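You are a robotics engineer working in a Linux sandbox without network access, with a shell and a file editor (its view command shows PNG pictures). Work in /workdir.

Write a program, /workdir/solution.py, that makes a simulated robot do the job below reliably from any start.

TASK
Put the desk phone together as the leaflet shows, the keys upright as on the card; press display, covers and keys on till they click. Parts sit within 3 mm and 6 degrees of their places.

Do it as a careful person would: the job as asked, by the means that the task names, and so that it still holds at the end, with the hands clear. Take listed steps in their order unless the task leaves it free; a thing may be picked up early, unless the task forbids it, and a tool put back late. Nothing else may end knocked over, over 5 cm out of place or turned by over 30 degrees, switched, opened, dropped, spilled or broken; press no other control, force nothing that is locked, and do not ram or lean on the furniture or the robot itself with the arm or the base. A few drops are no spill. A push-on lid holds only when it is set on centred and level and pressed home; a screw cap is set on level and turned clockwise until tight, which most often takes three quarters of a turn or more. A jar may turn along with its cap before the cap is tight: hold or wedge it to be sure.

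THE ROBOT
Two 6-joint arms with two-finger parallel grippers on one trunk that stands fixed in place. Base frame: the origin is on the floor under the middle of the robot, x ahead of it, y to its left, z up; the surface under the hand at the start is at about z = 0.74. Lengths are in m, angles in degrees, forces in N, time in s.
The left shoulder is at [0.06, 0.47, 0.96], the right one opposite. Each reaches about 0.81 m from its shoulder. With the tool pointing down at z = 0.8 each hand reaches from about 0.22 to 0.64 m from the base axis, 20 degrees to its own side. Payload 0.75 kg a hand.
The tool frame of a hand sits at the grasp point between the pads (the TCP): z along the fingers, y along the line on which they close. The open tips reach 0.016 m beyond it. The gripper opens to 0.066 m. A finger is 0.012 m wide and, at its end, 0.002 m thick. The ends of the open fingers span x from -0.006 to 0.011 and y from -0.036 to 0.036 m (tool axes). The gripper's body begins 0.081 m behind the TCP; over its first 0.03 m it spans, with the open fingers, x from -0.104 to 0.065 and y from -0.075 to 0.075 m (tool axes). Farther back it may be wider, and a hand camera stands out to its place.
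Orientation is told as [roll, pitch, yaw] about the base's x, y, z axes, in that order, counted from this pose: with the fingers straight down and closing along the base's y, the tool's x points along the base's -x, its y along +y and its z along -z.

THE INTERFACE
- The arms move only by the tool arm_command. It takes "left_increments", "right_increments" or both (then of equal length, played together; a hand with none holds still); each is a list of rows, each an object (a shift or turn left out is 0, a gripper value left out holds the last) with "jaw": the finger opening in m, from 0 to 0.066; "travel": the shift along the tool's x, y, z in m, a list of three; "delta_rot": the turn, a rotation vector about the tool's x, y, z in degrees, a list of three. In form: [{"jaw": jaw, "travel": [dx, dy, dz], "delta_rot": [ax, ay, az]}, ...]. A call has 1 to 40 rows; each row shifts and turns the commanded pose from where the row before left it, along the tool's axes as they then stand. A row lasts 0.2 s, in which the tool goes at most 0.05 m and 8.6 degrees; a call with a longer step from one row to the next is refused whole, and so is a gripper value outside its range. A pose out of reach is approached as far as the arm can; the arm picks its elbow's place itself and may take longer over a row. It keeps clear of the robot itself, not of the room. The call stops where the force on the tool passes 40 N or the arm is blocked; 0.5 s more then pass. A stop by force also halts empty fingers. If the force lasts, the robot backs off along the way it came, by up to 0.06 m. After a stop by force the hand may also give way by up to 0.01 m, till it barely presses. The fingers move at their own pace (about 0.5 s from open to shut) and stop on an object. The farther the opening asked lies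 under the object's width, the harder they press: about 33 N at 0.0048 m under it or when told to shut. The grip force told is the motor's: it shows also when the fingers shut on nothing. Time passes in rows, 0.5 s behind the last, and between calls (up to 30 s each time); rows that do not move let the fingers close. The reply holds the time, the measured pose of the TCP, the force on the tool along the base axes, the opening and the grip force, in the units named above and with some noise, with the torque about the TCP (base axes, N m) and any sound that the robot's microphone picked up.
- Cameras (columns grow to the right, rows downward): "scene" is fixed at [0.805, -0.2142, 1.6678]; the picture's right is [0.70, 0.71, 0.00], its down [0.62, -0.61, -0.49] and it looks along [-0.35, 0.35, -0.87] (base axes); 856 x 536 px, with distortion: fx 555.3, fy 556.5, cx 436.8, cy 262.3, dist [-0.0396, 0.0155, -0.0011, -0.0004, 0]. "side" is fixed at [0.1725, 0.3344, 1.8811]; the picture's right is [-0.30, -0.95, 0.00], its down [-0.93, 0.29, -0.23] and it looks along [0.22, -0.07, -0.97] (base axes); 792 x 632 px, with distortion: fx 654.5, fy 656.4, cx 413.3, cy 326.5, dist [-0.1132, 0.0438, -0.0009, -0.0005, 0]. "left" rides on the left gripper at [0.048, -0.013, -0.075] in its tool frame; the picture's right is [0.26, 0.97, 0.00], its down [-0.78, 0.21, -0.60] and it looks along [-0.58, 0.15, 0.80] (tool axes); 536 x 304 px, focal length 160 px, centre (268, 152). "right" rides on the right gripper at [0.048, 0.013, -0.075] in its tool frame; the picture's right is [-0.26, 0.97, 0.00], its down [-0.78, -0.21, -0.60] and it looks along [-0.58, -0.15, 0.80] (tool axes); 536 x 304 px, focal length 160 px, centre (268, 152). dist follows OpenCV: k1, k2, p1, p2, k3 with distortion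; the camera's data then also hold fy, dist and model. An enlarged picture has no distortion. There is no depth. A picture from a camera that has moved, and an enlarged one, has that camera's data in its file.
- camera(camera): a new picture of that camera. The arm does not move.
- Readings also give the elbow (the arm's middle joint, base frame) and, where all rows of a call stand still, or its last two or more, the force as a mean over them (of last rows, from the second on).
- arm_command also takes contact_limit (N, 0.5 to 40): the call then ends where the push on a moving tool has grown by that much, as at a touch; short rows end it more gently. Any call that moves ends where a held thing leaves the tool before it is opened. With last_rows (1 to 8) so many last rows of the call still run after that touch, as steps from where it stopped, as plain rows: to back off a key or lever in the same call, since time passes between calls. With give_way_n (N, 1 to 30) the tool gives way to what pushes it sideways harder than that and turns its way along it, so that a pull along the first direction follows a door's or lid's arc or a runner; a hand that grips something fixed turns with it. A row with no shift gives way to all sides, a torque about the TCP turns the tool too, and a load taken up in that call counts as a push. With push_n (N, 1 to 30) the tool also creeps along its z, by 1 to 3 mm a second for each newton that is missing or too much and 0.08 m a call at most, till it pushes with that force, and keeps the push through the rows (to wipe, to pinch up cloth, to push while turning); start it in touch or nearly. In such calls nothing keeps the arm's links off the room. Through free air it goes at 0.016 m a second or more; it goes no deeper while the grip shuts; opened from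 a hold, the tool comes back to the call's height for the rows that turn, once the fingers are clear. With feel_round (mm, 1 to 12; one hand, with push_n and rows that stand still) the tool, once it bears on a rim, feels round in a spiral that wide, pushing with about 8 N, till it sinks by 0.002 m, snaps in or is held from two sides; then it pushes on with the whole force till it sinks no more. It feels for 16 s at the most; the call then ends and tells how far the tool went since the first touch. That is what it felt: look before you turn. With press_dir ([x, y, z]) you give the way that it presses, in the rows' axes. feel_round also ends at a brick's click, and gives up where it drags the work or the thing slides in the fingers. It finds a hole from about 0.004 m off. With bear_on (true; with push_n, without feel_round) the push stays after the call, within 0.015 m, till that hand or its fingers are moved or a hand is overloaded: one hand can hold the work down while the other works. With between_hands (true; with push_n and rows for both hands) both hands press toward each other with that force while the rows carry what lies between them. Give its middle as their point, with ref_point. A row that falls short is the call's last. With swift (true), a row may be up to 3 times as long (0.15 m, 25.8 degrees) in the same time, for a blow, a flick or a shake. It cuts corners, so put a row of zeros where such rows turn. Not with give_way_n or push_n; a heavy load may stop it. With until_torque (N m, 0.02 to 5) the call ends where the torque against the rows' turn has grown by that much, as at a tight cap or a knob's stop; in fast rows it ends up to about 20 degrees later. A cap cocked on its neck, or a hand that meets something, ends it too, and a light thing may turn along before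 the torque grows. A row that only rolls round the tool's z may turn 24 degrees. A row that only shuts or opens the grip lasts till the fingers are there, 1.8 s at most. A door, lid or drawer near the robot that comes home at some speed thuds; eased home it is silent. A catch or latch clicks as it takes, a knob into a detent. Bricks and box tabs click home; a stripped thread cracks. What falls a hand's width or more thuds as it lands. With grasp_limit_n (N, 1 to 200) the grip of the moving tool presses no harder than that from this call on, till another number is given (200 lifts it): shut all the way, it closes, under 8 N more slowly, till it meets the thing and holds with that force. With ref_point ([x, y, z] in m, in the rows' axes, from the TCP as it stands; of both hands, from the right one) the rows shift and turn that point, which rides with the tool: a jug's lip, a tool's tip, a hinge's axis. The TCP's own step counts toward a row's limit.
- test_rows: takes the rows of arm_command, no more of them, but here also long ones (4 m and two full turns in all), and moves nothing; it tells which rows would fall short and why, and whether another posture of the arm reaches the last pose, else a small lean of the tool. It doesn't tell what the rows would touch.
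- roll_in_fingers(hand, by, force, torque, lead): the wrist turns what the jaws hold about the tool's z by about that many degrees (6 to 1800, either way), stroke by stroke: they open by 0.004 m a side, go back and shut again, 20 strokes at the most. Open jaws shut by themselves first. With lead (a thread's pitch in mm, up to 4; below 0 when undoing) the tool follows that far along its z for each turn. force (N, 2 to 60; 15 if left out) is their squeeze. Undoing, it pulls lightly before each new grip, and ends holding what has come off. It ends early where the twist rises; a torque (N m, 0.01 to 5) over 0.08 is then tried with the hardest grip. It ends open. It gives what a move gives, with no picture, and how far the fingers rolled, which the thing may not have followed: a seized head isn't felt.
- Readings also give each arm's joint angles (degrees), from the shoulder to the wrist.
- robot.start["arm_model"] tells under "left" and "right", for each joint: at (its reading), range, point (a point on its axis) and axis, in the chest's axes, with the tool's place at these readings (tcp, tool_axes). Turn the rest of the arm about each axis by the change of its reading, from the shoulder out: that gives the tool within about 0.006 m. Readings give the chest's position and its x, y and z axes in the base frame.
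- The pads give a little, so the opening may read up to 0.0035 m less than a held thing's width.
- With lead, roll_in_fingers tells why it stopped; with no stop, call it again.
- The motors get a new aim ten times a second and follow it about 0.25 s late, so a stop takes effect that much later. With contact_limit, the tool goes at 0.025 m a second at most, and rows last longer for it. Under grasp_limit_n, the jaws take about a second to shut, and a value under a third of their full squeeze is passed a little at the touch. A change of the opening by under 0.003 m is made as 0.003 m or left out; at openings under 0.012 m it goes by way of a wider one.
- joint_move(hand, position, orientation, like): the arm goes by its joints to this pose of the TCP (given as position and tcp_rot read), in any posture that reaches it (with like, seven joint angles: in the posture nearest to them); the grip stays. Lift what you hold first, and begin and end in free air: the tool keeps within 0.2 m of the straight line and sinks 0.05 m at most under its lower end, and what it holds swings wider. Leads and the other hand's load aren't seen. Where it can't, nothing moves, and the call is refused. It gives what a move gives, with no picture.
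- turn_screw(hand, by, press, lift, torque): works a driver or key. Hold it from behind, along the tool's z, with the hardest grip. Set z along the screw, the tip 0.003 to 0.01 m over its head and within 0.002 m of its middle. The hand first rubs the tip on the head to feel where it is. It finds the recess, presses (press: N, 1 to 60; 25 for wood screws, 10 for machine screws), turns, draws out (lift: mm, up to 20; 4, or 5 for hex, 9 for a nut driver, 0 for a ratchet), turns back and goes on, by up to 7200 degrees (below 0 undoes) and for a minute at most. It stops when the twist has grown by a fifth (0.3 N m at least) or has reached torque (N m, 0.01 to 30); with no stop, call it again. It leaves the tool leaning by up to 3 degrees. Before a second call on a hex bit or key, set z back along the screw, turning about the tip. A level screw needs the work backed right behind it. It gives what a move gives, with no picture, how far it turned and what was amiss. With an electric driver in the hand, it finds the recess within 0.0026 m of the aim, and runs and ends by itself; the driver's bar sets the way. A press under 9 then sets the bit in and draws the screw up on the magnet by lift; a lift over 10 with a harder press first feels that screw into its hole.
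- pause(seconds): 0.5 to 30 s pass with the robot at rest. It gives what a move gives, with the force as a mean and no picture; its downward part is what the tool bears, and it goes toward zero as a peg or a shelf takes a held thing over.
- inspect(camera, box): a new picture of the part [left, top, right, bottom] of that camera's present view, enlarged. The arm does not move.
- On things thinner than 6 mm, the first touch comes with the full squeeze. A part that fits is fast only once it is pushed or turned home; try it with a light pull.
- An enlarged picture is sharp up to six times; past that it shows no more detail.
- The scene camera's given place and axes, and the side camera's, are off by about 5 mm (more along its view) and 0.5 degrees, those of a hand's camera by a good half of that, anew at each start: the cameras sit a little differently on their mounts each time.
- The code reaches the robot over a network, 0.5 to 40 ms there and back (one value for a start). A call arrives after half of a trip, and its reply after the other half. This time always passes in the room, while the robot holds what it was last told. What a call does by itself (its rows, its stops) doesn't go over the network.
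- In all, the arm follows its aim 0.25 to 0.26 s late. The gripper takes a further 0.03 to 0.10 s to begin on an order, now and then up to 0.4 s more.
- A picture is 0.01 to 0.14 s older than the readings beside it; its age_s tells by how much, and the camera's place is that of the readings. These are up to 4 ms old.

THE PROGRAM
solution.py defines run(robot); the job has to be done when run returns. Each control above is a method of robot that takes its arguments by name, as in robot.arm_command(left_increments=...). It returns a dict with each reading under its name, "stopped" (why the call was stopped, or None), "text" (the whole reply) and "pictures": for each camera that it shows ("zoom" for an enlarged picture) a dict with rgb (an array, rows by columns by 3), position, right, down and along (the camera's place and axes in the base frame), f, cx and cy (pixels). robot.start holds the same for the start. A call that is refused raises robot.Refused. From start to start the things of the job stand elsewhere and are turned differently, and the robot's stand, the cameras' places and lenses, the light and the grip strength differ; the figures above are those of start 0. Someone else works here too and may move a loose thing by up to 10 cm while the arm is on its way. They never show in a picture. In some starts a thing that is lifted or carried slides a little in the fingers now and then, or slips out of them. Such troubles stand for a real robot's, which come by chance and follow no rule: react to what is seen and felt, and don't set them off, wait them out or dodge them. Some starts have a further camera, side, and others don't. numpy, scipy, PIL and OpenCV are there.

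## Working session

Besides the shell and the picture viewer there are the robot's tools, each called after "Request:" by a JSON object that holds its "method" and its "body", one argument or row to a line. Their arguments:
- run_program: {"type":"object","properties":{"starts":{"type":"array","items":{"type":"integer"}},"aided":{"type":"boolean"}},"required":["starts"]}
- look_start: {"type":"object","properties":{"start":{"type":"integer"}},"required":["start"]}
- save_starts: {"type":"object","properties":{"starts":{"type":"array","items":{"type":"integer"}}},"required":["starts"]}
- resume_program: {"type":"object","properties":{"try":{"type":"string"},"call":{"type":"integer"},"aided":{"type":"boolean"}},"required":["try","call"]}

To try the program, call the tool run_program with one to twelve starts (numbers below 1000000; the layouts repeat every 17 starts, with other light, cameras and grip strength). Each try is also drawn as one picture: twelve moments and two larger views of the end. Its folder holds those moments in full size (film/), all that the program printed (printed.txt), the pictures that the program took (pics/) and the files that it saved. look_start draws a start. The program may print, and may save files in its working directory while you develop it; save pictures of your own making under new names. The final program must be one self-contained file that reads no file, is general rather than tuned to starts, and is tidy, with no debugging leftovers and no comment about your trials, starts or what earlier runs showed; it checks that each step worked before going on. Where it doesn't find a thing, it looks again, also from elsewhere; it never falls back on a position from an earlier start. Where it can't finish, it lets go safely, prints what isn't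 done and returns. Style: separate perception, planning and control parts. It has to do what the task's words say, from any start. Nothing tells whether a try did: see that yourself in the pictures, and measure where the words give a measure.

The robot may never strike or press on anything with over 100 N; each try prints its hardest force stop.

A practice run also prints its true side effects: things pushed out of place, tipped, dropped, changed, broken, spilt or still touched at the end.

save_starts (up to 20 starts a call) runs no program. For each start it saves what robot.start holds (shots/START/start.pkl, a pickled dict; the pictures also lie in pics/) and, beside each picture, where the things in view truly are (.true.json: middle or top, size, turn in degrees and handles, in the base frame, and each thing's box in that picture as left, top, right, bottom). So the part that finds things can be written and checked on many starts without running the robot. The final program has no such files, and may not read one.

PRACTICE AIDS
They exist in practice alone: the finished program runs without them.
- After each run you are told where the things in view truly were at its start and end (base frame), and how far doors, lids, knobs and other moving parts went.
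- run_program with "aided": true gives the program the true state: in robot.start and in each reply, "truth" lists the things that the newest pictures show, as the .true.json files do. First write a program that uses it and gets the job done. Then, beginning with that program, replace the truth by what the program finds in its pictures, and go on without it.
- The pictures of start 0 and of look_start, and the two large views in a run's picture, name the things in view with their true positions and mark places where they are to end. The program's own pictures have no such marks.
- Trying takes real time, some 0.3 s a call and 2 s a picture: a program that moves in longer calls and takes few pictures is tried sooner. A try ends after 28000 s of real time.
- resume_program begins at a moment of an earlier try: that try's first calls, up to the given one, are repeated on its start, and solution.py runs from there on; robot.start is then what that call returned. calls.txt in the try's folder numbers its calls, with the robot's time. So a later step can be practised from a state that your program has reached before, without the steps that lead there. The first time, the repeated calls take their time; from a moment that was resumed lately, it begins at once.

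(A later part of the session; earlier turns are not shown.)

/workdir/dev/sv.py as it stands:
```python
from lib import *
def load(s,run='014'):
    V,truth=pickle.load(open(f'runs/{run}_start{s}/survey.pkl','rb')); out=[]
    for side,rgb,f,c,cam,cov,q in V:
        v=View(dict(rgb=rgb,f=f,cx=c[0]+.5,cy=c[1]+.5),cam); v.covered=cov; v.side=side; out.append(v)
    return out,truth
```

```bash
cd /workdir; cat src/i_crew.py; cat dev/debug.py
```

```text
# ======================================================================================
# The job
# ======================================================================================

@dataclass
class Load:
    thing: Thing
    grasp: Grasp
    held: np.ndarray  # the thing's pose in the tool's frame


class Crew:
    """Both arms and what they know. One works at a time, while the other waits aside."""

    PARKS = {"left": pose((255, 650, 1000), FINGERS_DOWN), "right": pose((255, -400, 1000), FINGERS_DOWN)}

    def __init__(self, robot):
        self.link, self.scene = Link(robot), Scene()
        self.arms = {side: Arm(self.link, side) for side in ("left", "right")}
        self.planner = Planner(self.scene, {side: arm.hand for side, arm in self.arms.items()})
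        self.working, self.load = None, None

    @property
    def arm(self):
        return self.arms[self.working]

    def start(self):
        for side in ("right", "left"):
            self.arms[side].jump(self.PARKS[side])

    def use(self, side):
        if self.working not in (None, side):
            self.park()
        self.working = side
        return self.arm

    def park(self):
        if self.working:
            self.travel(self.PARKS[self.working])
        self.working = None

    def travel(self, goal, jaw=Arm.OPEN, rest=0):
        """Takes the working hand to a pose through the air, with its load if it has one."""
        arm, load = self.arm, self.load
        if arm.astray:
            arm.move(raised(arm.tool(), 40), 12)
            arm.jump(raised(arm.tool(), 10))
        opening = arm.gap() if load else max(arm.gap(), jaw)
        path = self.planner.route(arm.side, arm.tool(), goal, opening, load)
        arrived = arm.follow(path, None if load else jaw, rest)
        self.check_grip()
        if not arrived:
            raise Trouble("the arm was stopped on its way")

    def load_pose(self):
        return self.arm.tool() @ self.load.held

    def check_grip(self):
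        if self.load and self.arm.gap() < self.load.grasp.width - 4.2:
            thing, self.load.thing.frame = self.load.thing, levelled(self.load_pose())
            thing.lost, self.load = True, None
            raise Trouble(f"the {thing.name} has slipped out")

    def past_load(self, view):
        return view.behind(self.load.thing.kind.shape, view.tool @ self.load.held) if self.load else view

    def look_at(self, target, distance, points=None, margin=0.0, swerve=0.0):
        """Brings the nearer hand over a place and takes a picture; a loaded hand looks itself."""
        sides = sorted(self.arms, key=lambda side: norm(self.arms[side].hand.kinematics.shoulder - target)
                       - 120 * (side == self.working))
        side, tool = self.planner.viewpoint(target, distance, [self.working] if self.load else sides, swerve)
        if side is None:
            return None
        self.use(side)
        self.travel(tool, rest=1)
        return self.past_load(self.arm.look(points, margin))


class Surveyor:
    """Calibrates the hands and finds the parts."""

    SWEEPS = {"left": (680, 430, 180), "right": (-70, -320)}
    # Places of the camera, and the ways that its side of the hand faces.
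    EYES_OVER_BOARD = (((-40, 0, 230), (-1, 0, 0)), ((0, 30, 160), (-0.3, 1, 0)), ((0, -30, 160), (-0.3, -1, 0)))
    EYES = {"left": (((460, 330, 1020), (-1, 0, 0)), ((300, 280, 960), (-0.5, 0, 1)), ((400, 650, 1020), (-1, 0.5, 0))),
            "right": (((330, -60, 1080), (0, 0, 1)), ((420, 30, 1020), (0, 0, 1)), ((520, -150, 1060), (0, 0, 1)),
                      ((300, -250, 1100), (0.5, 0, 1)), ((330, 60, 950), (-0.5, 0, 1)))}
    ENOUGH = 0.58  # support from which on a fit is believed

    def __init__(self, crew):
        self.crew, self.scene = crew, crew.scene

    def view_from(self, side, eye, target, back, points=None, margin=0.0):
        hand = self.crew.arms[side].hand
        tool = hand.aimed(np.array(eye, float), target, np.array(back, float))
        if hand.room(tool) < 4 * DEG or self.scene.hand_clearance(tool, Arm.OPEN, ()) < -12:
            return None
        self.crew.use(side)
        self.crew.travel(tool, rest=1)
        return self.crew.arm.look(points, margin)

    # ---- calibration ----

    def calibrate(self):
        for arm in self.crew.arms.values():
            fingers = Fingers(arm.gap()).points
            tips = carry(arm.tool(), fingers[fingers[:, 2] > -7])
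            any(arm.hand.find_mount([arm.picture(), arm.picture(tips, 6)], arm.gap()) for _ in range(3))
        for _ in range(3):
            for arm in self.crew.arms.values():
                arm.hand.errors = np.zeros(9)
            board = self.find_board()
            if board is not None and self.calibrate_on(board):
                return
        raise Trouble("the hands could not be calibrated on the board")

    def find_board(self):
        for x, y in ((380, 420), (380, 180), (380, 650), (540, 420), (540, 180), (360, 0)):
            view = self.view_from("left", (min(x - 40, 450), max(y, 130), 1060), (x, y, TABLE), (-1, 0.27, 0))
            for guess in TableMap([view]).candidates(BOARD, KINDS["board"].tint)[:2] if view else ():
                fits = [(locate([view], [(BOARD, start)], view.tool[:3, 3], spread(7, 3.5)), start)
                        for start in (guess @ pose(turn=rot_z(turn * np.pi / 2)) for turn in range(4))]
                fit, start = max(fits, key=lambda pair: pair[0].support)
                note("board", x, y, [round(f.support, 2) for f, _ in fits])  #D
                if fit.support > 0.45:
                    return levelled(fit.motion @ start)
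        return None

    def calibrate_on(self, board):
        """Views the board from many sides. The last view tells whether it has lain still."""
        over = [(board[:3, 3] + offset, back) for offset, back in self.EYES_OVER_BOARD]
        stations = [("left", *eye) for eye in (*over, *self.EYES["left"])]
        stations += [("right", *eye) for eye in self.EYES["right"]] + stations[:1]
        sightings = []
        for number, (side, eye, back) in enumerate(stations):
            hand = self.crew.arms[side].hand
            first = all(sighting.hand is not hand for sighting in sightings)
            view = self.view_from(side, eye, board[:3, 3], back, carry(board, BOARD.corners), 60 if first else 25)
            if view is None:
                continue
            prior = spread(7, 3.5) if first else spread(5, 1.5)
            found = locate([view], [(BOARD, board)], view.tool[:3, 3], prior).motion @ board
            fit = refine([view], [(BOARD, found)], found[:3, 3], spread(10, 3), reaches=(4, 3, 3))
            found = fit.motion @ found
            note("cal", side, round(fit.support, 2), off(found, board), quiet=True)  #D
            if number == len(stations) - 1 and (fit.support < self.ENOUGH or gap_between(found, board)[0] > 3):
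                return False
            if fit.support >= self.ENOUGH:
                sightings.append(Sighting.of(hand, view, found, fit.information))
                board = calibrate(sightings, board)
        note("errors", [(a.hand.errors[:6] / DEG, a.hand.errors[6:]) for a in self.crew.arms.values()], len(sightings))  #D
        return all(sum(s.hand is arm.hand for s in sightings) >= 3 for arm in self.crew.arms.values())

    # ---- finding parts ----

    def find_lost(self):
        """Looks for all that is lost: round where it last was, then over the whole table."""
        for attempt in range(5):
            lost = [thing for thing in self.scene.things.values() if thing.lost]
            if not lost:
                return
            note("FIND", attempt, [thing.name for thing in lost] if len(lost) < 20 else "all")  #D
            if self.crew.load or (attempt % 2 == 0 and all(thing.frame is not None for thing in lost)):
                table_map = TableMap([view for thing in lost for view in self.around(thing.frame, attempt) if view])
            else:
                table_map = self.sweep(attempt)
            guesses = self.guesses(table_map, lost, attempt)
            if self.scene.map is None:
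                self.scene.use_map(table_map)
            for kind, guess in sorted(guesses, key=lambda pair: pair[1][1, 3]):
                if any(thing.lost and thing.kind.name == kind.name for thing in lost):
                    self.examine(kind, guess, (0, 0.6, -0.6)[attempt % 3])
        if any(thing.lost for thing in lost):
            raise Trouble("not found: " + ", ".join(thing.name for thing in lost if thing.lost))

    def around(self, frame, attempt):
        for turn in (0, 120, 240):
            aside = rot_z((turn + 40 * attempt) * DEG)[:, 0] * (60 + 15 * attempt)
            yield self.crew.look_at(levelled(frame)[:3, 3] + aside, 290)

    def sweep(self, attempt):
        views, aside = [], (0, 0, 60, -60, 100)[attempt]
        for side in sorted(self.SWEEPS, key=lambda side: side != self.crew.working):
            for row, y in enumerate(self.SWEEPS[side]):
                for x in (260, 390, 520, 650)[::-1 if row % 2 else 1]:
                    eye = (np.clip(x - 40, 260, 418 + 0.1 * x), aside + (y if x < 500 or y != -70 else -170), 1040)
                    back = (-1, 0.27 if side == "left" else -0.27, 0)
                    views.append(self.view_from(side, eye, (x, y + aside, TABLE), back))
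        return TableMap([view for view in views if view])

    def guesses(self, table_map, lost, spare):
        """Where on a map the lost things may lie, the largest first; with some spare guesses."""
        for body in self.scene.bodies(self.crew.load and self.crew.load.thing):
            table_map.claim(*body)
        guesses = []
        for kind in KINDS.values():
            count = sum(thing.kind.name == kind.name for thing in lost)
            for rank, guess in enumerate(table_map.candidates(kind.shape, kind.tint)[:count + spare] if count else ()):
                guesses.append((kind, guess))
                if rank < count:
                    table_map.claim(kind.shape, guess)
        return guesses

    def examine(self, kind, guess, swerve):
        """Takes a close look at a guess, and enters the thing in the scene if it is there."""
        shape, size = kind.shape, norm(kind.shape.high[:2])
        view = self.crew.look_at(carry(guess, shape.middle), 150 + 0.8 * size, carry(guess, shape.corners), 14, swerve)
        if view is None:
            return
        parts = self.scene.phone_parts() if kind.name == "tub" else [(shape, np.eye(4))]
        turns = (0, 45, 90, 135) if size < 20 else (0, 90, 180, 270) if size > 130 else (0, 180)[:3 - min(kind.turns, 2)]
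        prior = spread((5, 5, 1.5), (0.4, 0.4, 15 if size < 20 else 3))
        starts = [guess @ pose(turn=rot_z(turn * DEG)) for turn in turns]
        fits = [(locate([view], [(part, start @ place) for part, place in parts], carry(start, shape.middle), prior), start)
                for start in starts]
        fit, start = max(fits, key=lambda pair: pair[0].support)
        name, frame = kind.name, fit.motion @ start
        shown("examine " + kind.name, view, [(shape, frame)], [round(f.support, 2) for f, _ in fits], frame, kind)  #D
        if fit.support >= self.ENOUGH and kind.name == "key":
            name, frame = read_key(view, frame)
        if fit.support >= self.ENOUGH and name:
            self.scene.enter(name, levelled(frame))
import os,sys,pickle,glob,time
cv2.setNumThreads(1)
np.set_printoptions(precision=1,suppress=True,linewidth=220)
NM={'tub':'phone tub','board':'circuit board','keypad cover':'keypad cover','cradle cover':'cradle cover','handset':'spare handset','display':'phone display','speaker':'phone speaker','plunger':'hook plunger'}
NM.update({'key '+a:b+' keycap' for a,b in zip('123456789*0#','one two three four five six seven eight nine star zero pound'.split())})
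SH={NM[k]:v.shape for k,v in KINDS.items() if k!='key'}
def truthT(t): return flat_pose(t['centre'][0]*1000,t['centre'][1]*1000,740,t['yaw']*DEG)
def down(x,y,z,yaw=0): return pose((x,y,z),rot_z(yaw*DEG)@FINGERS_DOWN)
def draw(view,bodies,screens=(),k=1):
    im=(255*(view.rgb[:,:,::-1]/255.)**.7).astype(np.uint8).copy()
    im[view.covered]=im[view.covered]//2+np.uint8([60,0,0])
    if k!=1: im=cv2.resize(im,None,fx=k,fy=k,interpolation=cv2.INTER_CUBIC)
    P,A,W,*_=visible_edges(view,bodies,screens) if bodies else ([],[],[])
    if len(P):
        for (u,v),w in zip((view.pixels(P)+.5)*k-.5,W): cv2.circle(im,(int(u*8),int(v*8)),6,(0,0,255) if w>.6 else (0,255,255),-1,cv2.LINE_AA,3)
    return im
def grid(ims,n,w,h):
    o=[]
    for im in ims:
        k=min(w/im.shape[1],h/im.shape[0]); im=cv2.resize(im,None,fx=k,fy=k,interpolation=cv2.INTER_AREA); z=np.zeros((h,w,3),np.uint8); z[:im.shape[0],:im.shape[1]]=im[:h,:w]; o.append(z)
    while len(o)%n: o.append(np.zeros_like(o[0]))
    return np.vstack([np.hstack(o[i:i+n]) for i in range(0,len(o),n)])
class Rec:
    now=None
    def __init__(s,robot): s.r=robot; s.start=robot.start; s.Refused=robot.Refused; s.n=0; s.t=0; s.truth={t['name']:t for t in robot.start.get('truth',[])}; Rec.now=s; s.log=open('log.txt','w',buffering=1); s.calls=open('calls.pkl','wb')
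    def __getattr__(s,n):
        def f(**k):
            try: out=getattr(s.r,n)(**k)
            except s.Refused as e: note('!! REFUSED',n,str(e)[:300]); raise
            s.n+=1; s.t=out.get('time_s',s.t); pickle.dump((s.n,n,k,{a:b for a,b in out.items() if a not in('pictures','truth')}),s.calls); s.calls.flush()
            s.truth.update({t['name']:t for t in out.get('truth',[])})
            for l in out['text'].split('\n'):
                if any(w in l.lower() for w in('sound','heard','click','thud','stopped','out of reach')): note('  !',l[:170])
            return out
        return f
def note(*a,quiet=False):
    r=Rec.now; s=' '.join(str(x) for x in a).replace('np.float64','').replace('array','')
    if r: r.log.write(f'{r.n} {s}\n')
    else: print(s)
def st(v): return '[%.1f %.1f %.1f|%.1f %.1f %.1f]'%(*v[:3],*(v[3:]/DEG))
def off(T,goal): return st(step_from(inverse(goal)@T,np.zeros(3)))
def step_text(m,p): return st(step_from(m,p))
def describe(plan):
    z=plan.grasp.tool[:3,:3]; return 'w%g lean %.0f at %s yaw %.0f'%(plan.grasp.width,np.arcsin(z[2,0])/DEG,plan.start[:2,3].round(),yaw_of((plan.start@plan.grasp.tool)[:3,:3]@FINGERS_DOWN)/DEG)
def truly(thing):
    tr=Rec.now.truth; a,b=tr.get(NM[thing.name]),tr.get('phone tub')
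    if not a or not b: return ''
    p=carry(inverse(truthT(b)),np.array(a['centre'])*1000)
    return 'TRUE %s yaw %.0f tilt %s z %s'%(p[:2],wrap((a['yaw']-b['yaw'])*DEG)/DEG,a.get('tilt'),np.array(a['foot_top_z'])*1000-740)
def shown(what,view,bodies,*more,screens=()):
    more=list(more)
    if more and isinstance(more[-1],Kind):
        kind=more.pop(); T=more.pop(); tr=[t for n,t in Rec.now.truth.items() if n==NM.get(kind.name) or (kind.name=='key' and 'keycap' in n)]
        t=min(tr,key=lambda t:norm((truthT(t)-T)[:2,3]),default=None); more.append(T[:3,3].round())
        if t and norm((truthT(t)-T)[:2,3])<25: more+=[t['name'],'d',(T-truthT(t))[:3,3],'yaw %.0f'%(wrap(yaw_of(T)-t['yaw']*DEG)/DEG)]
    note(what,*more); os.makedirs('dbg',exist_ok=True); n=Rec.now.n; name='dbg/%04d_%s'%(n,what.split()[0])
    cv2.imwrite(name+'.jpg',draw(view,bodies,screens),[1,85])
    shapes={id(k.shape):n for n,k in {**KINDS,**PARTS}.items()}
    pickle.dump(dict(png=cv2.imencode('.jpg',view.rgb,[1,97])[1],f=view.f,centre=view.centre,camera=view.camera,tool=view.tool,covered=np.packbits(view.covered),bodies=[(shapes[id(s)],f) for s,f in bodies],screens=[(shapes[id(s)],f) for s,f in screens]),open(name+'.pkl','wb'))
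def load_shown(path):
    d=pickle.load(open(path,'rb')); rgb=cv2.imdecode(d['png'],1); v=View(dict(rgb=rgb,f=d['f'],cx=d['centre'][0]+.5,cy=d['centre'][1]+.5),d['camera']); v.tool=d['tool']
    v.covered=np.unpackbits(d['covered'])[:v.covered.size].reshape(v.covered.shape)>0
    K={**KINDS,**PARTS}; v.names=[n for n,f in d['bodies']]
    return v,[(K[n].shape,f) for n,f in d['bodies']],[(K[n].shape,f) for n,f in d['screens']]
def keep_face(ink,label,score):
    if Rec.now: os.makedirs('faces',exist_ok=True); cv2.imwrite('faces/%s_%04d_%03d.png'%(label.replace('*','s').replace('#','p'),Rec.now.n,score*1000),(ink*255).astype(np.uint8))
def checkpoint(name,crew):
    r=Rec.now; sc=crew.scene
    arms={s:{k:(v if k!='hand' else (v.mount,v.errors)) for k,v in a.__dict__.items() if k!='link'} for s,a in crew.arms.items()}
    os.makedirs('ck',exist_ok=True)
    if not os.path.exists('ck/map.pk'): pickle.dump(sc.map.__dict__,open('ck/map.pk','wb'))
    pickle.dump(dict(arms=arms,truth=r.truth,n=r.n,working=crew.working,things=[(t.name,t.frame,t.lost,t.fitted) for t in sc.things.values()],far=sc.far_edge,
        readings={k:v for k,v in crew.link.readings.items() if k not in('pictures',)}),open('ck/'+name.replace(' ','_').replace('*','s').replace('#','p')+'.ck','wb')); note('== checkpoint',name,'t=%.0f'%r.t)
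def restore(robot,path):
    d=pickle.load(open(path,'rb')); r=Rec(robot) if robot else None
    if r: r.truth=d['truth']; r.n=d['n']
    else: r=type('R',(),{})()
    r.start={**d['readings'],'pictures':{s:a['lens'] for s,a in d['arms'].items()}}; job=Job(r); crew=job.crew
    for s,a in d['arms'].items():
        arm=crew.arms[s]; arm.hand.mount,arm.hand.errors=a.pop('hand'); arm.__dict__.update(a)
    crew.working=d['working']; sc=crew.scene; sc.far_edge=d['far']
    sc.map=TableMap.__new__(TableMap); sc.map.__dict__.update(pickle.load(open(os.path.dirname(path)+'/map.pk','rb')))
    for n,f,lost,fit in d['things']: t=sc.things[n]; t.frame,t.lost,t.fitted=f,lost,fit
    return job
```

```bash
cd /workdir; cat src/j_work.py src/k_run.py; cat dev/t3.py dev/t4.py
```

```text
class Handler:
    """Takes parts up and sets them down, guided by the working hand's camera."""

    SQUEEZE = 6.0

    def __init__(self, crew):
        self.crew, self.scene, self.planner = crew, crew.scene, crew.planner

    def see_lying(self, thing, frame, doubt):
        """Where a part truly lies that is expected at a pose."""
        shape = thing.kind.shape
        view = self.crew.arm.look(carry(frame, shape.corners), 3 * doubt + 2)
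        prior = spread((doubt, doubt, 1.3), (0.4, 0.4, min(doubt, 100 / norm(shape.high[:2]))))
        fit = locate([view], [(shape, frame)], carry(frame, shape.middle), prior, self.scene.bodies(thing))
        shown("lying " + thing.name, view, [(shape, fit.motion @ frame)], round(fit.support, 2), off(fit.motion @ frame, frame))  #D
        frame = fit.motion @ frame
        thing.lost = fit.support < Surveyor.ENOUGH - 0.05
        if not thing.lost and thing.kind.name == "key" and doubt > 2:
            name, upright = read_key(view, frame)
            upside_down = gap_between(upright, frame)[1] > 1 and thing.name[-1].isdigit()
            thing.lost = name is not None and (name != thing.name or upside_down)
        if thing.lost:
            raise Trouble(f"the {thing.name} is not where it was")
        return frame

    def see_held(self, view, doubt):
        """Finds how the load sits in the fingers, in which it may have slid."""
        self.crew.check_grip()
        load, tool = self.crew.load, view.tool
        shape = load.thing.kind.shape
        prior = spread((doubt, 0.5, doubt), (0.8, 2 * doubt, 0.8), tool)
        fit = locate([view], [(shape, tool @ load.held)], carry(tool, Fingers.TIP), prior)
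        held = inverse(tool) @ fit.motion @ tool @ load.held
        shown("held " + load.thing.name, view, [(shape, tool @ held)], round(fit.support, 2), off(held, load.held))  #D
        if fit.support > 0.4:
            load.held = held

    def look_at_load(self, doubt):
        corners = carry(self.crew.load_pose(), self.crew.load.thing.kind.shape.corners)
        self.see_held(self.crew.arm.look(corners, 6 + 2 * doubt), doubt)

    def pick(self, thing, plan):
        """Takes a part up. Returns False if it lies so differently that a new plan is due."""
        arm, grasp = self.crew.use(plan.side), plan.grasp
        over = thing.kind.shape.high[2] - carry(grasp.tool, Fingers.TIP)[2]
        opening = self.planner.opening(thing, grasp, plan.start, 3)
        self.crew.travel(raised(plan.start @ grasp.tool, max(over + 28, 42)))
        frame = self.see_lying(thing, plan.start, 4)
        thing.frame = shifted(thing.frame, (frame - plan.start)[:3, 3] * (1, 1, 0))
        if gap_between(frame, plan.start)[0] > 8:
            return False
        arm.move(raised(frame @ grasp.tool, over + 7), 15, opening)
        frame = self.see_lying(thing, frame, 1.5)
        target = frame @ grasp.tool
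        arm.move(raised(target, 3.5), 8)
        miss = arm.line_up(target, Fingers.TIP, 30, 0.9, 3)
        left = arm.lower(target, Fingers.TIP)
        if left > 1:
            left = arm.lower(target, Fingers.TIP)
        error = step_from(inverse(arm.tool()) @ target, Fingers.TIP)
        gap = arm.grip(grasp.width - self.SQUEEZE)
        note("grip", thing.name, "open", opening, "miss %.1f left %.1f" % (miss, left), error[:3], error[3:] / DEG, "gap %.1f" % gap)  #D
        if not grasp.width - 4 < gap < grasp.width + 2:
            self.let_go(opening)
            raise Trouble(f"the {thing.name} was not gripped")
        self.crew.load = Load(thing, grasp, motion_from(error * (1, 0, 1, 0, 1, 0), Fingers.TIP) @ inverse(grasp.tool))
        thing.fitted = False
        arm.move(raised(arm.tool(), 22), 12)
        self.crew.check_grip()
        return True

    def let_go(self, opening):
        arm = self.crew.arm
        arm.relax()
        arm.grip(opening)
        self.crew.load = None
        arm.move(raised(arm.tool(), 35), 15)

    def carry_to(self, frame):
        self.crew.travel(frame @ inverse(self.crew.load.held))

    def move_load(self, frame, stride):
        self.crew.arm.move(frame @ inverse(self.crew.load.held), stride)
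        self.crew.check_grip()

    def set_down(self, frame):
        arm, load = self.crew.arm, self.crew.load
        self.carry_to(raised(frame, 20))
        self.look_at_load(3)
        self.move_load(raised(frame, 3), 10)
        left = arm.lower(raised(frame, -2) @ inverse(load.held), load.held[:3, 3])
        load.thing.frame = levelled(self.crew.load_pose())
        note("set down", "left %.1f" % left, off(self.crew.load_pose(), frame))  #D
        self.let_go(self.planner.opening(load.thing, load.grasp, load.thing.frame, 3))

    def put_away(self):
        """Frees the hand by leaving its load on a clear spot."""
        load = self.crew.load
        grasp = Grasp(inverse(load.held), load.grasp.width, 0)
        frame = self.planner.resting_place(self.crew.working, load.thing, grasp)
        self.set_down(load.thing.frame if frame is None else frame)


class Fitter(Handler):
    """Brings parts to their seats in the phone and presses them home."""

    def __init__(self, crew, surveyor):
        super().__init__(crew)
        self.surveyor = surveyor

    def install(self, thing):
        for _ in range(5):
            plan = self.planner.plan(thing)
            if plan.side is None:
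                raise Trouble(f"no way to take the {thing.name}")
            note("PLAN", thing.name, plan.side, "home" if plan.home else plan.end[:2, 3], "cost %.1f" % plan.cost, describe(plan))  #D
            home = inverse(self.scene.tub.frame) @ plan.end
            if not self.pick(thing, plan):
                continue
            if plan.home:
                return self.insert(thing, home)
            self.set_down(plan.end)
        raise Trouble(f"the {thing.name} did not get to its place")

    # ---- seeing ----

    def see_phone(self, views, seat, doubt, screens=()):
        """Finds the phone near where it was thought to be. Returns a seat in it as it shows."""
        bodies, pivot, tub = [thing.body for thing in self.scene.phone()], seat[:3, 3], self.scene.tub
        views = [self.crew.past_load(view) for view in views]
        fit = locate(views, bodies, pivot, spread((doubt, doubt, 1.2), (0.4, 0.4, doubt / 3)), screens)
        shown("phone", views[-1], [(s, fit.motion @ f) for s, f in bodies], round(fit.support, 2), int(fit.samples), step_text(fit.motion, pivot), screens=screens)  #D
        if fit.support < 0.45:
            tub.lost = True
            raise Trouble("the phone is not where it was")
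        self.scene.enter("tub", levelled(fit.motion @ tub.frame))
        return fit.motion @ seat

    def see_from_afar(self, home):
        """Finds the phone from where the load is clear of it, wherever it may have been put."""
        crew, thing = self.crew, self.crew.load.thing
        seat = self.scene.tub.frame @ home
        if thing.kind.broad:
            crew.travel(self.planner.outlook(crew.working, crew.arm.blank_view(), thing, crew.load.held, seat))
        else:
            self.carry_to(raised(seat, 54 - home[2, 3]))
        self.look_at_load(3)
        near = carry(seat, thing.kind.shape.corners)
        view = crew.arm.look(self.scene.tub.corners, 15) if thing.kind.broad else crew.arm.look(near, 65)
        return self.see_phone([view], seat, 4)

    def see_close(self, home):
        """Sees the load and its seat in one picture."""
        crew, seat = self.crew, self.scene.tub.frame @ home
        corners = crew.load.thing.kind.shape.corners
        view = crew.arm.look(np.vstack([carry(frame, corners) for frame in (seat, crew.load_pose())]), 26)
        self.see_held(view, 1.2)
        return self.see_phone([view], seat, 1.5)

    def height_over(self, seat):
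        """How far the load's highest corner is from where it belongs."""
        corners = self.crew.load.thing.kind.shape.corners
        return (carry(self.crew.load_pose(), corners) - carry(seat, corners))[:, 2].max()

    # ---- fitting ----

    def insert(self, thing, home):
        kind = thing.kind
        for attempt in range(4):
            seat = self.see_from_afar(home)
            if kind.name == "board":
                self.corner_in(seat, attempt)
            else:
                self.carry_to(raised(seat, kind.entry + 4.5)) if kind.broad else self.move_load(raised(seat, kind.entry + 4), 12)
                seat = self.see_close(home)
                self.sink_in(seat)
            self.look_at_load(1.5)
            note("  sunk", off(self.crew.load_pose(), seat), "highest %.1f" % self.height_over(seat), truly(thing))  #D
            if self.height_over(seat) > kind.rest + 2 and attempt:
                self.crew.arm.feel_round(4)
                self.look_at_load(1.5)
                note("  felt", off(self.crew.load_pose(), seat), "highest %.1f" % self.height_over(seat), truly(thing))  #D
            if self.height_over(seat) < kind.rest + 2:
                break
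            self.move_load(raised(self.crew.load_pose(), kind.entry + 10), 8)
        else:
            raise Trouble(f"the {thing.name} does not go in")
        clicked = kind.clicks and self.press(self.crew.load.held[:3, 3])
        note("  pressed", clicked, off(self.crew.load_pose(), seat))  #D
        thing.frame = self.scene.tub.frame @ home
        self.let_go(self.planner.opening(thing, self.crew.load.grasp, thing.frame, 1.5))
        self.check_seat(thing, home)

    def sink_in(self, seat):
        """Lines the load up over its seat and lowers it as far as it goes."""
        arm, load = self.crew.arm, self.crew.load
        kind, target, point = load.thing.kind, seat @ inverse(load.held), load.held[:3, 3]
        miss = arm.line_up(raised(target, kind.entry), point, max(norm(kind.shape.high[:2]) * 0.7, 25), 0.45, 6)
        note("  lined up %.2f" % miss, off(self.crew.load_pose(), seat))  #D
        arm.lower(raised(target, kind.entry - 3), point)
        height, before = (self.crew.load_pose() - seat)[2, 3], np.inf
        while height > 0.5 and before - height > 1.5:
            note("    down", off(self.crew.load_pose(), seat))  #D
            self.move_load(raised(seat, max(height - 5, -2)), 5)
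            height, before = (self.crew.load_pose() - seat)[2, 3], height

    def corner_in(self, seat, attempt):
        """Dips one corner of the load into the bay, slides it home there and lets the rest down."""
        crew, kind = self.crew, self.crew.load.thing.kind
        half, hand = kind.shape.high[:2], crew.arm.hand

        def cornered(sign, back, depth, slant):
            turn = slant * 9 / (2 * half - 10) * sign
            dipped = turned_about(np.r_[sign * half, 0], (-turn[1], turn[0], 0))
            return seat @ shifted(dipped, np.r_[-sign * back, kind.entry - depth])

        signs = sorted(np.array([(1, 1), (1, -1), (-1, 1), (-1, -1)]),
                       key=lambda sign: -hand.room(cornered(sign, 0, 0, 1) @ inverse(crew.load.held)))
        sign = signs[attempt % 2]
        self.carry_to(cornered(sign, 10, -5, 1))
        for back, depth, slant in ((8, 4.5, 1), (2, 4.5, 1), (-3.5, 4.5, 1), (-4.5, 6, 0.5), (-5, 7, 0),
                                   (-2.5, kind.entry - 5, 0), (-2.5, kind.entry + 1, 0)):
            self.move_load(cornered(sign, back, depth, slant), 4)

    def press(self, point):
        clicks = self.crew.link.clicks
        for _ in range(6):
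            if not self.crew.arm.push(5, point) or self.crew.link.clicks > clicks:
                break
        note("  pushes", _ + 1, self.crew.arm.force())  #D
        return self.crew.link.clicks > clicks

    def check_seat(self, thing, home):
        arm, shape = self.crew.arm, thing.kind.shape
        arm.move(raised(arm.tool(), 25 + 0.5 * norm(shape.high[:2])), jaw=Arm.OPEN, rest=1)
        view = arm.look(thing.corners, 35)
        seat = self.see_phone([view], thing.frame, 3, [thing.body])
        others = [other.body for other in self.scene.phone()]
        fit = locate([view], [(shape, seat)], carry(seat, shape.middle), spread((1.5, 1.5, 2), (1.5, 1.5, 1.5)), others)
        shown("SEAT " + thing.name, view, [(shape, fit.motion @ seat)], round(fit.support, 2), off(fit.motion @ seat, seat), truly(thing), screens=others)  #D
        local = inverse(seat) @ fit.motion @ seat
        thing.frame, thing.fitted = self.scene.tub.frame @ home @ levelled(local, 0), True


class Job:
    """Goes through the leaflet's steps, and looks the table over whenever one goes wrong."""

    ORDER = ("board", "speaker", "plunger", "display", "cradle cover", "keypad cover",
             *(f"key {label}" for label in KEY_LAYOUT), "handset")

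    def __init__(self, robot):
        self.crew = Crew(robot)
        self.scene, self.surveyor = self.crew.scene, Surveyor(self.crew)
        self.fitter = Fitter(self.crew, self.surveyor)

    def prepare(self):
        self.crew.start()
        self.surveyor.calibrate()
        self.surveyor.find_lost()
        checkpoint("survey", self.crew)  #D

    def assemble(self):
        for name in self.ORDER:
            thing = self.scene.things[name]
            for _ in range(3):
                if thing.fitted:
                    break
                try:
                    self.surveyor.find_lost()
                    if self.crew.load:
                        self.fitter.put_away()
                    self.fitter.install(thing)
                except Trouble as trouble:
                    note("TROUBLE", trouble)  #D
                    print("Trying again:", trouble)
            checkpoint(name, self.crew)  #D
            if not thing.fitted and name in self.ORDER[:6]:
                raise Trouble(f"the {name} could not be fitted")


def run(robot):
    robot = Rec(robot)  #D
    job = Job(robot)
    try:
        job.prepare()
        job.assemble()
    except Trouble as trouble:
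        print("Giving up:", trouble)
    job.crew.park()
    left = [name for name in job.ORDER if not job.scene.things[name].fitted]
    print("Not fitted: " + ", ".join(left) if left else "The phone is put together.")
from t4 import *
for s in [int(a) for a in sys.argv[1:]] or range(17):
    sc=scene(s); sc.far_edge=([0],[max(t.corners[:,0].max() for t in sc.things.values() if not t.lost)+35])
    m=TableMap([]); x,y=m.places[...,0],m.places[...,1]; m.taken[:]=(x<230)|(x>np.interp(y,*sc.far_edge))|(y<-350)|(y>800); sc.map=m
    P=Planner(sc,{k:Hand(k) for k in('left','right')}); out=[]; t0=time.time()
    for n in Job.ORDER:
        if n in('board','display','cradle cover') and not any('TUB' in o for o in out):
            for t in sc.things.values():
                if t.frame is None: t.frame=flat_pose(0,0,740,0)
            c=P.seat_costs(sc.tub.frame).max(); p=P.tub_shift()
            if p: out.append('TUB@%s %.0f>%.0f %s'%(n,c,P.seat_costs(p.end).max(),off(p.end,p.start))); sc.enter('tub',p.end)
            elif c>9: out.append('tub stuck %.0f'%c)
        t=sc.things[n]; txt=n.replace('key ','').replace(' cover','')[:4]+':'; worst=0
        if t.lost: t.frame=sc.seats(t)[0]; t.lost=False; t.fitted=True; continue
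        for i in range(3):
            p=P.plan(t); worst=max(worst,p.cost)
            if p.side is None: txt+='NONE'; t.frame=sc.seats(t)[0]; break
            txt+='%s%.0f%s/%.0f'%(p.side[0],np.arcsin(p.grasp.tool[2,0])/DEG,'K'*bool(p.grasp.askew),p.cost); t.frame=p.end
            if p.home: break
            txt+='>'
        t.fitted=True
        if worst>17: out.append(txt)
    print(s,'%.0fs'%(time.time()-t0),' '.join(out),flush=True)
from sv import *
import json
def scene(s):
    tr={}
    for f in glob.glob(f'shots/{s}/pics/*.true.json'):
        for t in json.load(open(f))['things']: tr[t['name']]=t
    sc=Scene(); sc.far_edge=([-400,-50,-40,900],[760,760,760,760])
    for n,m in NM.items():
        if m in tr: sc.things[n].frame=truthT(tr[m]); sc.things[n].lost=False
    return sc
if __name__=='__main__':
  for s,n in((2,'handset'),(4,'handset'),(9,'handset'),(10,'handset'),(15,'handset'),(6,'key 1'),(7,'key 5'),(7,'key 0'),(8,'key 1'),(8,'plunger'),(10,'key *'),(12,'key 3'),(7,'board'),(15,'cradle cover')):
    sc=scene(s); t=sc.things[n]; H={k:Hand(k) for k in('left','right')}; out=[]
    for what,fr in(('pick',same_ways(t.kind,t.frame)),('seat',sc.seats(t) if n[:3]!='key' else [])):
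        for side,h in H.items():
            if not fr: continue
            span=lambda T:norm(T[:3,3]-199.7*T[:3,2]-h.kinematics.shoulder)
            b=min(((span(f@g.tool),np.arcsin(g.tool[2,0])/DEG,f@g.tool) for f in fr for g in grasps_for(t.kind)),key=lambda x:x[0])
            d=fr[0][:2,3]-h.kinematics.shoulder[:2]
            out.append('%s %s dist %.0f span %.0f room %.0f rel %.0f|'%(what,side[0],norm(d),b[0],h.room(b[2])/DEG,wrap(2*(yaw_of(fr[0])-np.arctan2(d[1],d[0])))/2/DEG))
    print(s,n,t.frame[:2,3],*out)
```

```bash
cd /workdir; cat runs/018_start1/log.txt | cut -c1-170 | sed -n '1,400p' | grep -v -E "^[0-9]+ (cal|examine|  read)" | head -150; cat dev/starts.txt | head -40 | cut -c1-200
```

```text
8 board 380 420 [(0.83), (0.5), (0.55), (0.53)]
32 errors [(([ 1. , -0.3,  0.3, -2. ,  0.2, -0.6]), ([ 0. ,  1.4, -1.1])), (([-0.9, -0.1,  0.1,  3.4,  0.2, -2.7]), ([-0. , -1.4,  0.6]))] 11
32 FIND 0 all
114 == checkpoint survey t=166
114 PLAN board left home cost 6.4 w22 lean 0 at [358. 464.] yaw 4
116 lying board 0.8 [0.2 -0.1 -0.0|0.1 -0.1 -0.0]
118 lying board 0.79 [-0.0 -0.1 0.5|0.0 0.0 -0.0]
122 grip board open 30 miss 0.7 left -1.0 [-0.9 -0.3 -1. ] [-0.1 -0.2  0.3] gap 21.4
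125 held board 0.79 [-0.1 0.6 0.1|0.3 -0.0 -0.3]
126 phone 0.74 173 [-0.1 -0.2 0.1|0.1 0.1 0.2]
135 held board 0.77 [-0.0 -0.2 0.2|-0.3 0.2 0.2]
135   sunk [-1.4 -2.2 0.3|-0.2 0.0 0.2] highest 0.6 
135   pressed False [-1.4 -2.2 0.3|-0.2 0.0 0.2]
140 phone 0.79 486 [-2.4 -0.2 -0.3|0.0 -0.1 0.1]
140 SEAT board 0.82 [0.1 0.0 1.5|-0.7 -0.4 0.1] 
140 == checkpoint board t=196
140 PLAN speaker left home cost 7.8 w38 lean 10 at [517.  85.] yaw 120
142 lying speaker 0.78 [-1.4 0.0 0.2|-0.0 0.0 0.0]
144 lying speaker 0.79 [0.1 0.1 0.2|-0.0 0.1 -0.0]
149 grip speaker open 56 miss 1.7 left -2.3 [ 2.4 -1.2 -1.9] [ 0.1  0.1 -0.3] gap 36.3
152 held speaker 0.77 [0.3 -0.0 0.5|-0.1 0.1 0.0]
153 phone 0.77 286 [0.3 0.8 0.5|-0.1 0.1 0.2]
155 held speaker 0.77 [-0.2 -0.1 -0.0|-0.2 0.7 0.0]
155 phone 0.71 163 [0.4 -0.3 0.9|0.0 0.0 -0.0]
161   lined up 0.34 [-0.4 0.1 3.2|-0.0 -0.0 -0.0]
163 held speaker 0.75 [0.4 0.1 -0.2|0.1 -0.9 -0.0]
163   sunk [-1.2 -0.5 -0.3|-0.1 -0.6 -0.0] highest -0.0 
163   pressed False [-1.2 -0.5 -0.3|-0.1 -0.6 -0.0]
168 phone 0.72 332 [-1.1 0.1 0.7|-0.1 0.1 0.2]
168 SEAT speaker 0.8 [-0.9 0.1 -0.9|0.1 1.2 0.0] 
168 == checkpoint speaker t=230
168 PLAN plunger left home cost 4.5 w9 lean 0 at [572. 318.] yaw -169
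170 lying plunger 0.81 [-1.1 0.3 0.3|0.2 0.1 2.0]
172 lying plunger 0.79 [0.0 -0.1 0.7|0.0 -0.1 -0.3]
177 grip plunger open 27 miss 2.1 left 0.0 [-2.  -0.2  0. ] [ 0.2 -0.7 -0.1] gap 8.1
180 held plunger 0.77 [0.0 -0.3 -0.2|-0.3 -0.1 0.2]
181 phone 0.79 474 [0.8 -0.4 -0.2|0.1 0.3 -0.1]
183 held plunger 0.83 [-0.1 0.1 0.2|0.2 0.0 0.0]
183 phone 0.72 323 [-0.1 0.1 -0.3|0.1 0.1 0.1]
185   lined up 0.36 [0.0 0.1 6.0|0.0 0.0 -0.2]
186     down [-0.2 0.2 5.6|0.1 0.0 -0.2]
187     down [-0.5 -0.6 0.8|-0.2 0.1 -0.2]
189 held plunger 0.71 [0.9 0.2 -0.1|0.2 -1.4 0.2]
189   sunk [0.2 0.5 0.4|0.2 -1.2 0.0] highest 0.7 
189   pressed False [0.2 0.5 0.4|0.2 -1.2 0.0]
194 phone 0.74 480 [0.3 0.1 -0.1|0.1 -0.0 -0.1]
194 SEAT plunger 0.82 [-0.4 0.0 1.2|0.2 0.2 0.1] 
194 == checkpoint plunger t=258
194 PLAN display left home cost 5.6 w36 lean 0 at [302. 146.] yaw -93
196 lying display 0.86 [-0.1 0.7 0.4|-0.0 0.0 -0.0]
198 lying display 0.86 [-0.2 -0.2 -0.1|-0.0 0.0 -0.0]
204 grip display open 54 miss 0.4 left -1.7 [-3.4  0.7 -1.7] [-0.5 -0.6  0.1] gap 35.3
207 held display 0.85 [0.1 -0.0 0.7|0.2 -0.0 -0.1]
208 phone 0.78 609 [-0.8 -0.9 0.3|-0.3 -0.1 0.0]
210 held display 0.86 [0.0 -0.0 -0.0|0.1 0.0 -0.0]
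210 phone 0.77 572 [0.1 0.0 -0.3|-0.4 -0.1 -0.1]
213   lined up 0.38 [-0.3 -0.8 7.3|-0.2 0.1 0.2]
214     down [0.7 0.7 3.2|0.2 -0.0 0.1]
215     down [-0.2 -0.6 1.0|-0.2 0.1 0.1]
217 held display 0.86 [0.0 0.0 -0.1|0.0 -0.1 0.0]
217   sunk [-0.3 -0.6 0.9|-0.2 -0.1 -0.1] highest 1.0 
221   ! heard: snap
221   pushes 4 [ 5.5 -3.  23.3]
221   pressed True [0.1 -0.3 -0.5|-0.5 -0.1 0.0]
226 phone 0.76 840 [-0.4 0.2 -0.0|-0.1 0.0 0.1]
226 SEAT display 0.85 [-0.6 -0.3 0.3|0.1 0.5 -0.0] 
226 == checkpoint display t=294
226 PLAN cradle cover left home cost 4.6 w58 lean 0 at [367. 682.] yaw 51
228 lying cradle cover 0.85 [0.2 0.0 0.8|0.2 -0.0 0.0]
230 lying cradle cover 0.84 [0.1 -0.1 0.0|0.0 -0.0 -0.1]
234 grip cradle cover open 66.0 miss 0.2 left -0.7 [ 0.1  0.1 -0.7] [-0.1 -0.  -0.3] gap 57.3
237 held cradle cover 0.81 [-0.2 0.2 0.4|0.1 0.4 0.7]
238 phone 0.75 220 [0.0 1.2 0.5|-0.2 0.4 -0.3]
240 held cradle cover 0.82 [0.1 -0.0 -0.0|-0.1 0.1 -0.1]
240 phone 0.77 153 [0.2 0.0 0.4|-0.2 0.3 -0.0]
243   lined up 0.14 [0.3 0.6 18.7|-0.1 0.0 -0.1]
244     down [-1.1 -2.7 13.6|-0.9 0.3 -0.1]
245     down [0.2 -0.5 7.9|-0.2 0.3 -0.3]
246     down [1.2 0.1 3.7|0.0 -0.1 -0.1]
247     down [1.0 0.1 1.6|0.0 -0.1 -0.0]
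249 held cradle cover 0.81 [0.1 0.0 0.2|0.6 0.0 -0.0]
249   sunk [1.2 0.4 1.2|0.6 -0.2 -0.0] highest 2.3 
250   ! heard: snap
250   pushes 1 [ 0.4 -1.  13.2]
250   pressed True [1.0 0.4 -0.3|1.0 0.1 0.1]
255 phone 0.74 478 [0.1 -0.8 -0.6|0.1 0.4 0.1]
255 SEAT cradle cover 0.75 [1.0 -1.4 4.5|-1.8 0.7 0.1] 
255 == checkpoint cradle cover t=325
255 PLAN keypad cover left home cost 6.4 w48 lean 0 at [549. 495.] yaw -86
257 lying keypad cover 0.82 [0.5 0.9 0.5|-0.1 -0.4 0.0]
259 lying keypad cover 0.81 [-0.1 -0.1 0.2|0.1 -0.0 -0.0]
263 grip keypad cover open 54 miss 0.3 left 1.0 [ 0.  -1.2  0.9] [0.4 0.1 0. ] gap 47.1
266 held keypad cover 0.79 [-0.4 -0.3 0.4|0.0 0.3 0.1]
267 phone 0.73 372 [1.1 0.9 0.4|-0.5 -0.0 -0.4]
269 held keypad cover 0.82 [-0.2 0.2 0.8|0.8 0.5 -0.0]
269 phone 0.75 181 [-0.1 -0.3 0.1|-0.0 0.0 0.3]
274   lined up 0.41 [-0.1 0.1 9.8|0.7 -0.6 -0.0]
275     down [-0.7 -0.2 6.2|0.6 -0.4 -0.6]
276     down [1.0 1.0 2.1|0.1 -0.3 -0.3]
278 held keypad cover 0.83 [-0.3 -0.3 3.1|1.4 1.9 0.3]
278   sunk [0.8 0.6 4.7|1.5 1.6 0.1] highest 9.1 
281 held keypad cover 0.78 [0.2 -0.2 -0.2|-0.4 0.1 -0.1]
282 phone 0.75 345 [-0.3 0.6 0.2|-0.5 -0.0 -0.4]
284 held keypad cover 0.83 [-0.1 0.1 0.1|0.3 -0.1 0.0]
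284 phone 0.76 183 [0.1 -0.1 0.2|0.2 0.1 0.4]
290   lined up 1.34 [0.8 -0.2 8.3|0.6 -0.9 -0.6]
291     down [0.7 -1.4 5.4|0.2 -0.8 -0.6]
292     down [0.7 0.0 0.8|-0.2 -0.3 -0.1]
294 held keypad cover 0.83 [-0.1 -0.1 0.7|0.0 0.5 0.0]
294   sunk [1.2 0.8 0.8|0.2 0.3 0.1] highest 1.5 
300   pushes 6 [ 6.9 -5.5 32.4]
300   pressed False [1.2 0.7 -0.9|0.6 0.1 0.2]
301   ! heard: snap
305 phone 0.79 561 [-0.8 0.0 -0.3|-0.0 -0.1 -0.6]
305 SEAT keypad cover 0.84 [1.0 0.1 0.2|0.0 -1.0 0.6] 
305 == checkpoint keypad cover t=379
305 PLAN key 1 left home cost 7.0 w16 lean 0 at [357. -11.] yaw -171
307 lying key 1 0.74 [-2.8 -0.1 0.0|-0.0 -0.2 -0.3]
309 lying key 1 0.75 [-0.1 0.6 0.1|-0.1 -0.2 -0.2]
314 grip key 1 open 34 miss 0.9 left -1.2 [ 0.9 -0.1 -1.2] [-0.1  0.1 -0.1] gap 15.5
317 held key 1 0.81 [0.2 0.1 0.3|-0.2 2.4 0.2]
318 phone 0.71 562 [-0.6 1.0 0.5|0.2 0.3 0.1]
320 held key 1 0.81 [-0.4 -0.1 0.5|0.0 0.6 0.1]
320 phone 0.6 346 [-0.3 -0.4 -0.6|-0.3 0.1 0.5]
324   lined up 0.37 [0.8 1.5 10.8|-0.3 0.0 0.1]
325     down [-0.5 -1.0 6.3|-1.0 0.4 -0.2]
326     down [-0.2 -0.3 2.4|-0.2 0.1 0.0]
328 held key 1 0.81 [0.5 0.2 -0.5|-0.3 -0.8 0.2]
328   sunk [0.7 0.6 1.6|-0.2 -0.9 0.2] highest 1.8 
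329   ! heard: snap
329   pushes 1 [ 0.3  0.5 18.1]
329   pressed True [1.0 0.9 0.7|0.1 -1.0 0.2]
334 phone 0.56 513 [1.4 -0.8 -0.7|-0.7 0.5 0.2]
334 SEAT key 1 0.75 [-0.4 0.1 3.0|0.0 0.0 0.3] 
334 == checkpoint key 1 t=409
334 PLAN key 2 left home cost 5.3 w16 lean 0 at [353.  93.] yaw 84
336 lying key 2 0.81 [-1.3 -0.3 0.8|-0.0 -0.2 -0.3]
338 lying key 2 0.79 [-0.1 0.1 -0.0|-0.1 -0.3 0.1]
342 grip key 2 open 34 miss 0.5 left 0.5 [-1.1  0.6  0.5] [-0.3 -0.2 -0.2] gap 14.9
345 held key 2 0.82 [0.0 0.1 -0.7|-0.1 2.8 0.1]
346 phone 0.66 604 [0.5 0.8 -0.2|0.1 -0.0 -0.4]
348 held key 2 0.79 [-0.3 0.0 0.6|0.0 0.3 0.0]
348 phone 0.55 442 [-0.9 -0.5 -0.4|0.2 0.4 0.2]
354   lined up 0.12 [0.9 1.6 12.6|0.7 -0.6 0.0]
355     down [-0.8 -0.4 8.5|0.1 -0.2 -0.1]
356     down [-0.3 0.4 5.5|0.3 0.1 -0.0]
357     down [0.2 0.5 2.4|0.2 0.2 -0.0]
359 held key 2 0.81 [0.3 -0.1 0.3|0.1 -3.7 0.0]
359   sunk [0.5 0.7 2.4|0.2 -3.8 -0.1] highest 3.1 
360   ! heard: snap
== start 0 ['scene', 'right', 'left', 'side'] [0.4311, 0.3322, 1.0295] [0.349, -0.0592, 0.9755] [-0.0001, -0.0001, 0.9599] scene [ 0.805  -0.2142  1.6678] 555.3 (536, 856, 3)
    phone tub [0.445, 0.2, 0.752] [0.21, 0.18, 0.024] -90.0 0 [0.74, 0.764] 
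    circuit board [0.324, 0.402, 0.751] [0.145, 0.173, 0.023] -91.0 0 [0.74, 0.763] 
    phone speaker [0.293, 0.285, 0.748] [0.038, 0.038, 0.017] 159.0 0 [0.74, 0.757] 
    hook plunger [0.349, -0.091, 0.757] [0.022, 0.016, 0.035] 50.0 0 [0.74, 0.775] 
    spare handset [0.577, -0.184, 0.758] [0.046, 0.164, 0.036] 139.0 0 [0.74, 0.776] 
    phone display [0.277, 0.184, 0.75] [0.096, 0.036, 0.02] -83.0 0 [0.74, 0.76] 
    cradle cover [0.342, 0.621, 0.749] [0.058, 0.18, 0.018] 163.0 0 [0.74, 0.758] 
    keypad cover [0.541, 0.493, 0.746] [0.152, 0.18, 0.013] 90.0 0 [0.74, 0.753] 
    eight keycap [0.252, 0.102, 0.747] [0.019, 0.016, 0.015] 47.0 0 [0.74, 0.755] 
    star keycap [0.598, 0.178, 0.747] [0.019, 0.016, 0.015] 30.0 0 [0.74, 0.755] 
    three keycap [0.578, 0.073, 0.747] [0.019, 0.016, 0.015] -8.0 0 [0.74, 0.755] 
    five keycap [0.46, 0.005, 0.747] [0.019, 0.016, 0.015] 104.0 0 [0.74, 0.755] 
    pound keycap [0.589, 0.129, 0.747] [0.019, 0.016, 0.015] 29.0 0 [0.74, 0.755] 
    one keycap [0.453, -0.091, 0.747] [0.019, 0.016, 0.015] -1.0 0 [0.74, 0.755] 
    seven keycap [0.573, 0.235, 0.747] [0.019, 0.016, 0.015] -168.0 0 [0.74, 0.755] 
    zero keycap [0.457, 0.05, 0.747] [0.019, 0.016, 0.015] 53.0 0 [0.74, 0.755] 
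== start 1 ['scene', 'right', 'left', 'side'] [0.3517, 0.2267, 1.0192] [0.3436, -0.0833, 0.9756] [0.0, 0.0001, 0.9599] scene [0.1842 0.2668 1.8395] 659.2 (536, 856, 3)
    phone tub [0.445, 0.25, 0.752] [0.21, 0.18, 0.024] -90.0 0 [0.74, 0.764] 
    circuit board [0.362, 0.461, 0.751] [0.145, 0.173, 0.023] -86.0 0 [0.74, 0.763] 
    phone speaker [0.517, 0.081, 0.748] [0.038, 0.038, 0.017] 155.0 0 [0.74, 0.757] 
    hook plunger [0.574, 0.314, 0.757] [0.022, 0.016, 0.035] 12.0 0 [0.74, 0.775] 
    spare handset [0.483, -0.152, 0.758] [0.046, 0.164, 0.036] 71.0 0 [0.74, 0.776] 
    phone display [0.304, 0.144, 0.75] [0.096, 0.036, 0.02] -94.0 0 [0.74, 0.76] 
    cradle cover [0.372, 0.679, 0.749] [0.058, 0.18, 0.018] -39.0 0 [0.74, 0.758] 
    keypad cover [0.552, 0.492, 0.746] [0.152, 0.18, 0.013] 3.0 0 [0.74, 0.753] 
    eight keycap [0.632, 0.133, 0.747] [0.019, 0.016, 0.015] 165.0 0 [0.74, 0.755] 
    star keycap [0.389, 0.037, 0.747] [0.019, 0.016, 0.015] -11.0 0 [0.74, 0.755] 
    three keycap [0.303, 0.219, 0.747] [0.019, 0.016, 0.015] 160.0 0 [0.74, 0.755] 
    five keycap [0.422, 0.075, 0.747] [0.019, 0.016, 0.015] 119.0 0 [0.74, 0.755] 
    pound keycap [0.478, -0.046, 0.747] [0.019, 0.016, 0.015] -96.0 0 [0.74, 0.755] 
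    one keycap [0.36, -0.012, 0.747] [0.019, 0.016, 0.015] -172.0 0 [0.74, 0.755] 
    seven keycap [0.258, 0.164, 0.747] [0.019, 0.016, 0.015] 82.0 0 [0.74, 0.755] 
    zero keycap [0.249, 0.091, 0.747] [0.019, 0.016, 0.015] 74.0 0 [0.74, 0.755] 
== start 2 ['scene', 'right', 'left', 'side'] [0.3292, 0.1312, 1.0362] [0.3068, -0.1773, 1.0629] [0.0001, 0.0002, 0.96] scene [-0.2172 -0.4912  1.2547] 698.4 (536, 856, 3)
    phone tub [0.501, 0.171, 0.752] [0.21, 0.18, 0.024] -89.0 0 [0.74, 0.764] 
    circuit board [0.374, 0.394, 0.751] [0.145, 0.173, 0.023] -97.0 0 [0.74, 0.763] 
    phone speaker [0.362, 0.522, 0.748] [0.038, 0.038, 0.017] -126.0 0 [0.74, 0.757] 
    hook plunger [0.611, -0.052, 0.757] [0.022, 0.016, 0.035] 150.0 0 [0.74, 0.775] 
    spare handset [0.627, -0.194, 0.758] [0.046, 0.164, 0.036] -38.0 0 [0.74, 0.776] 
```

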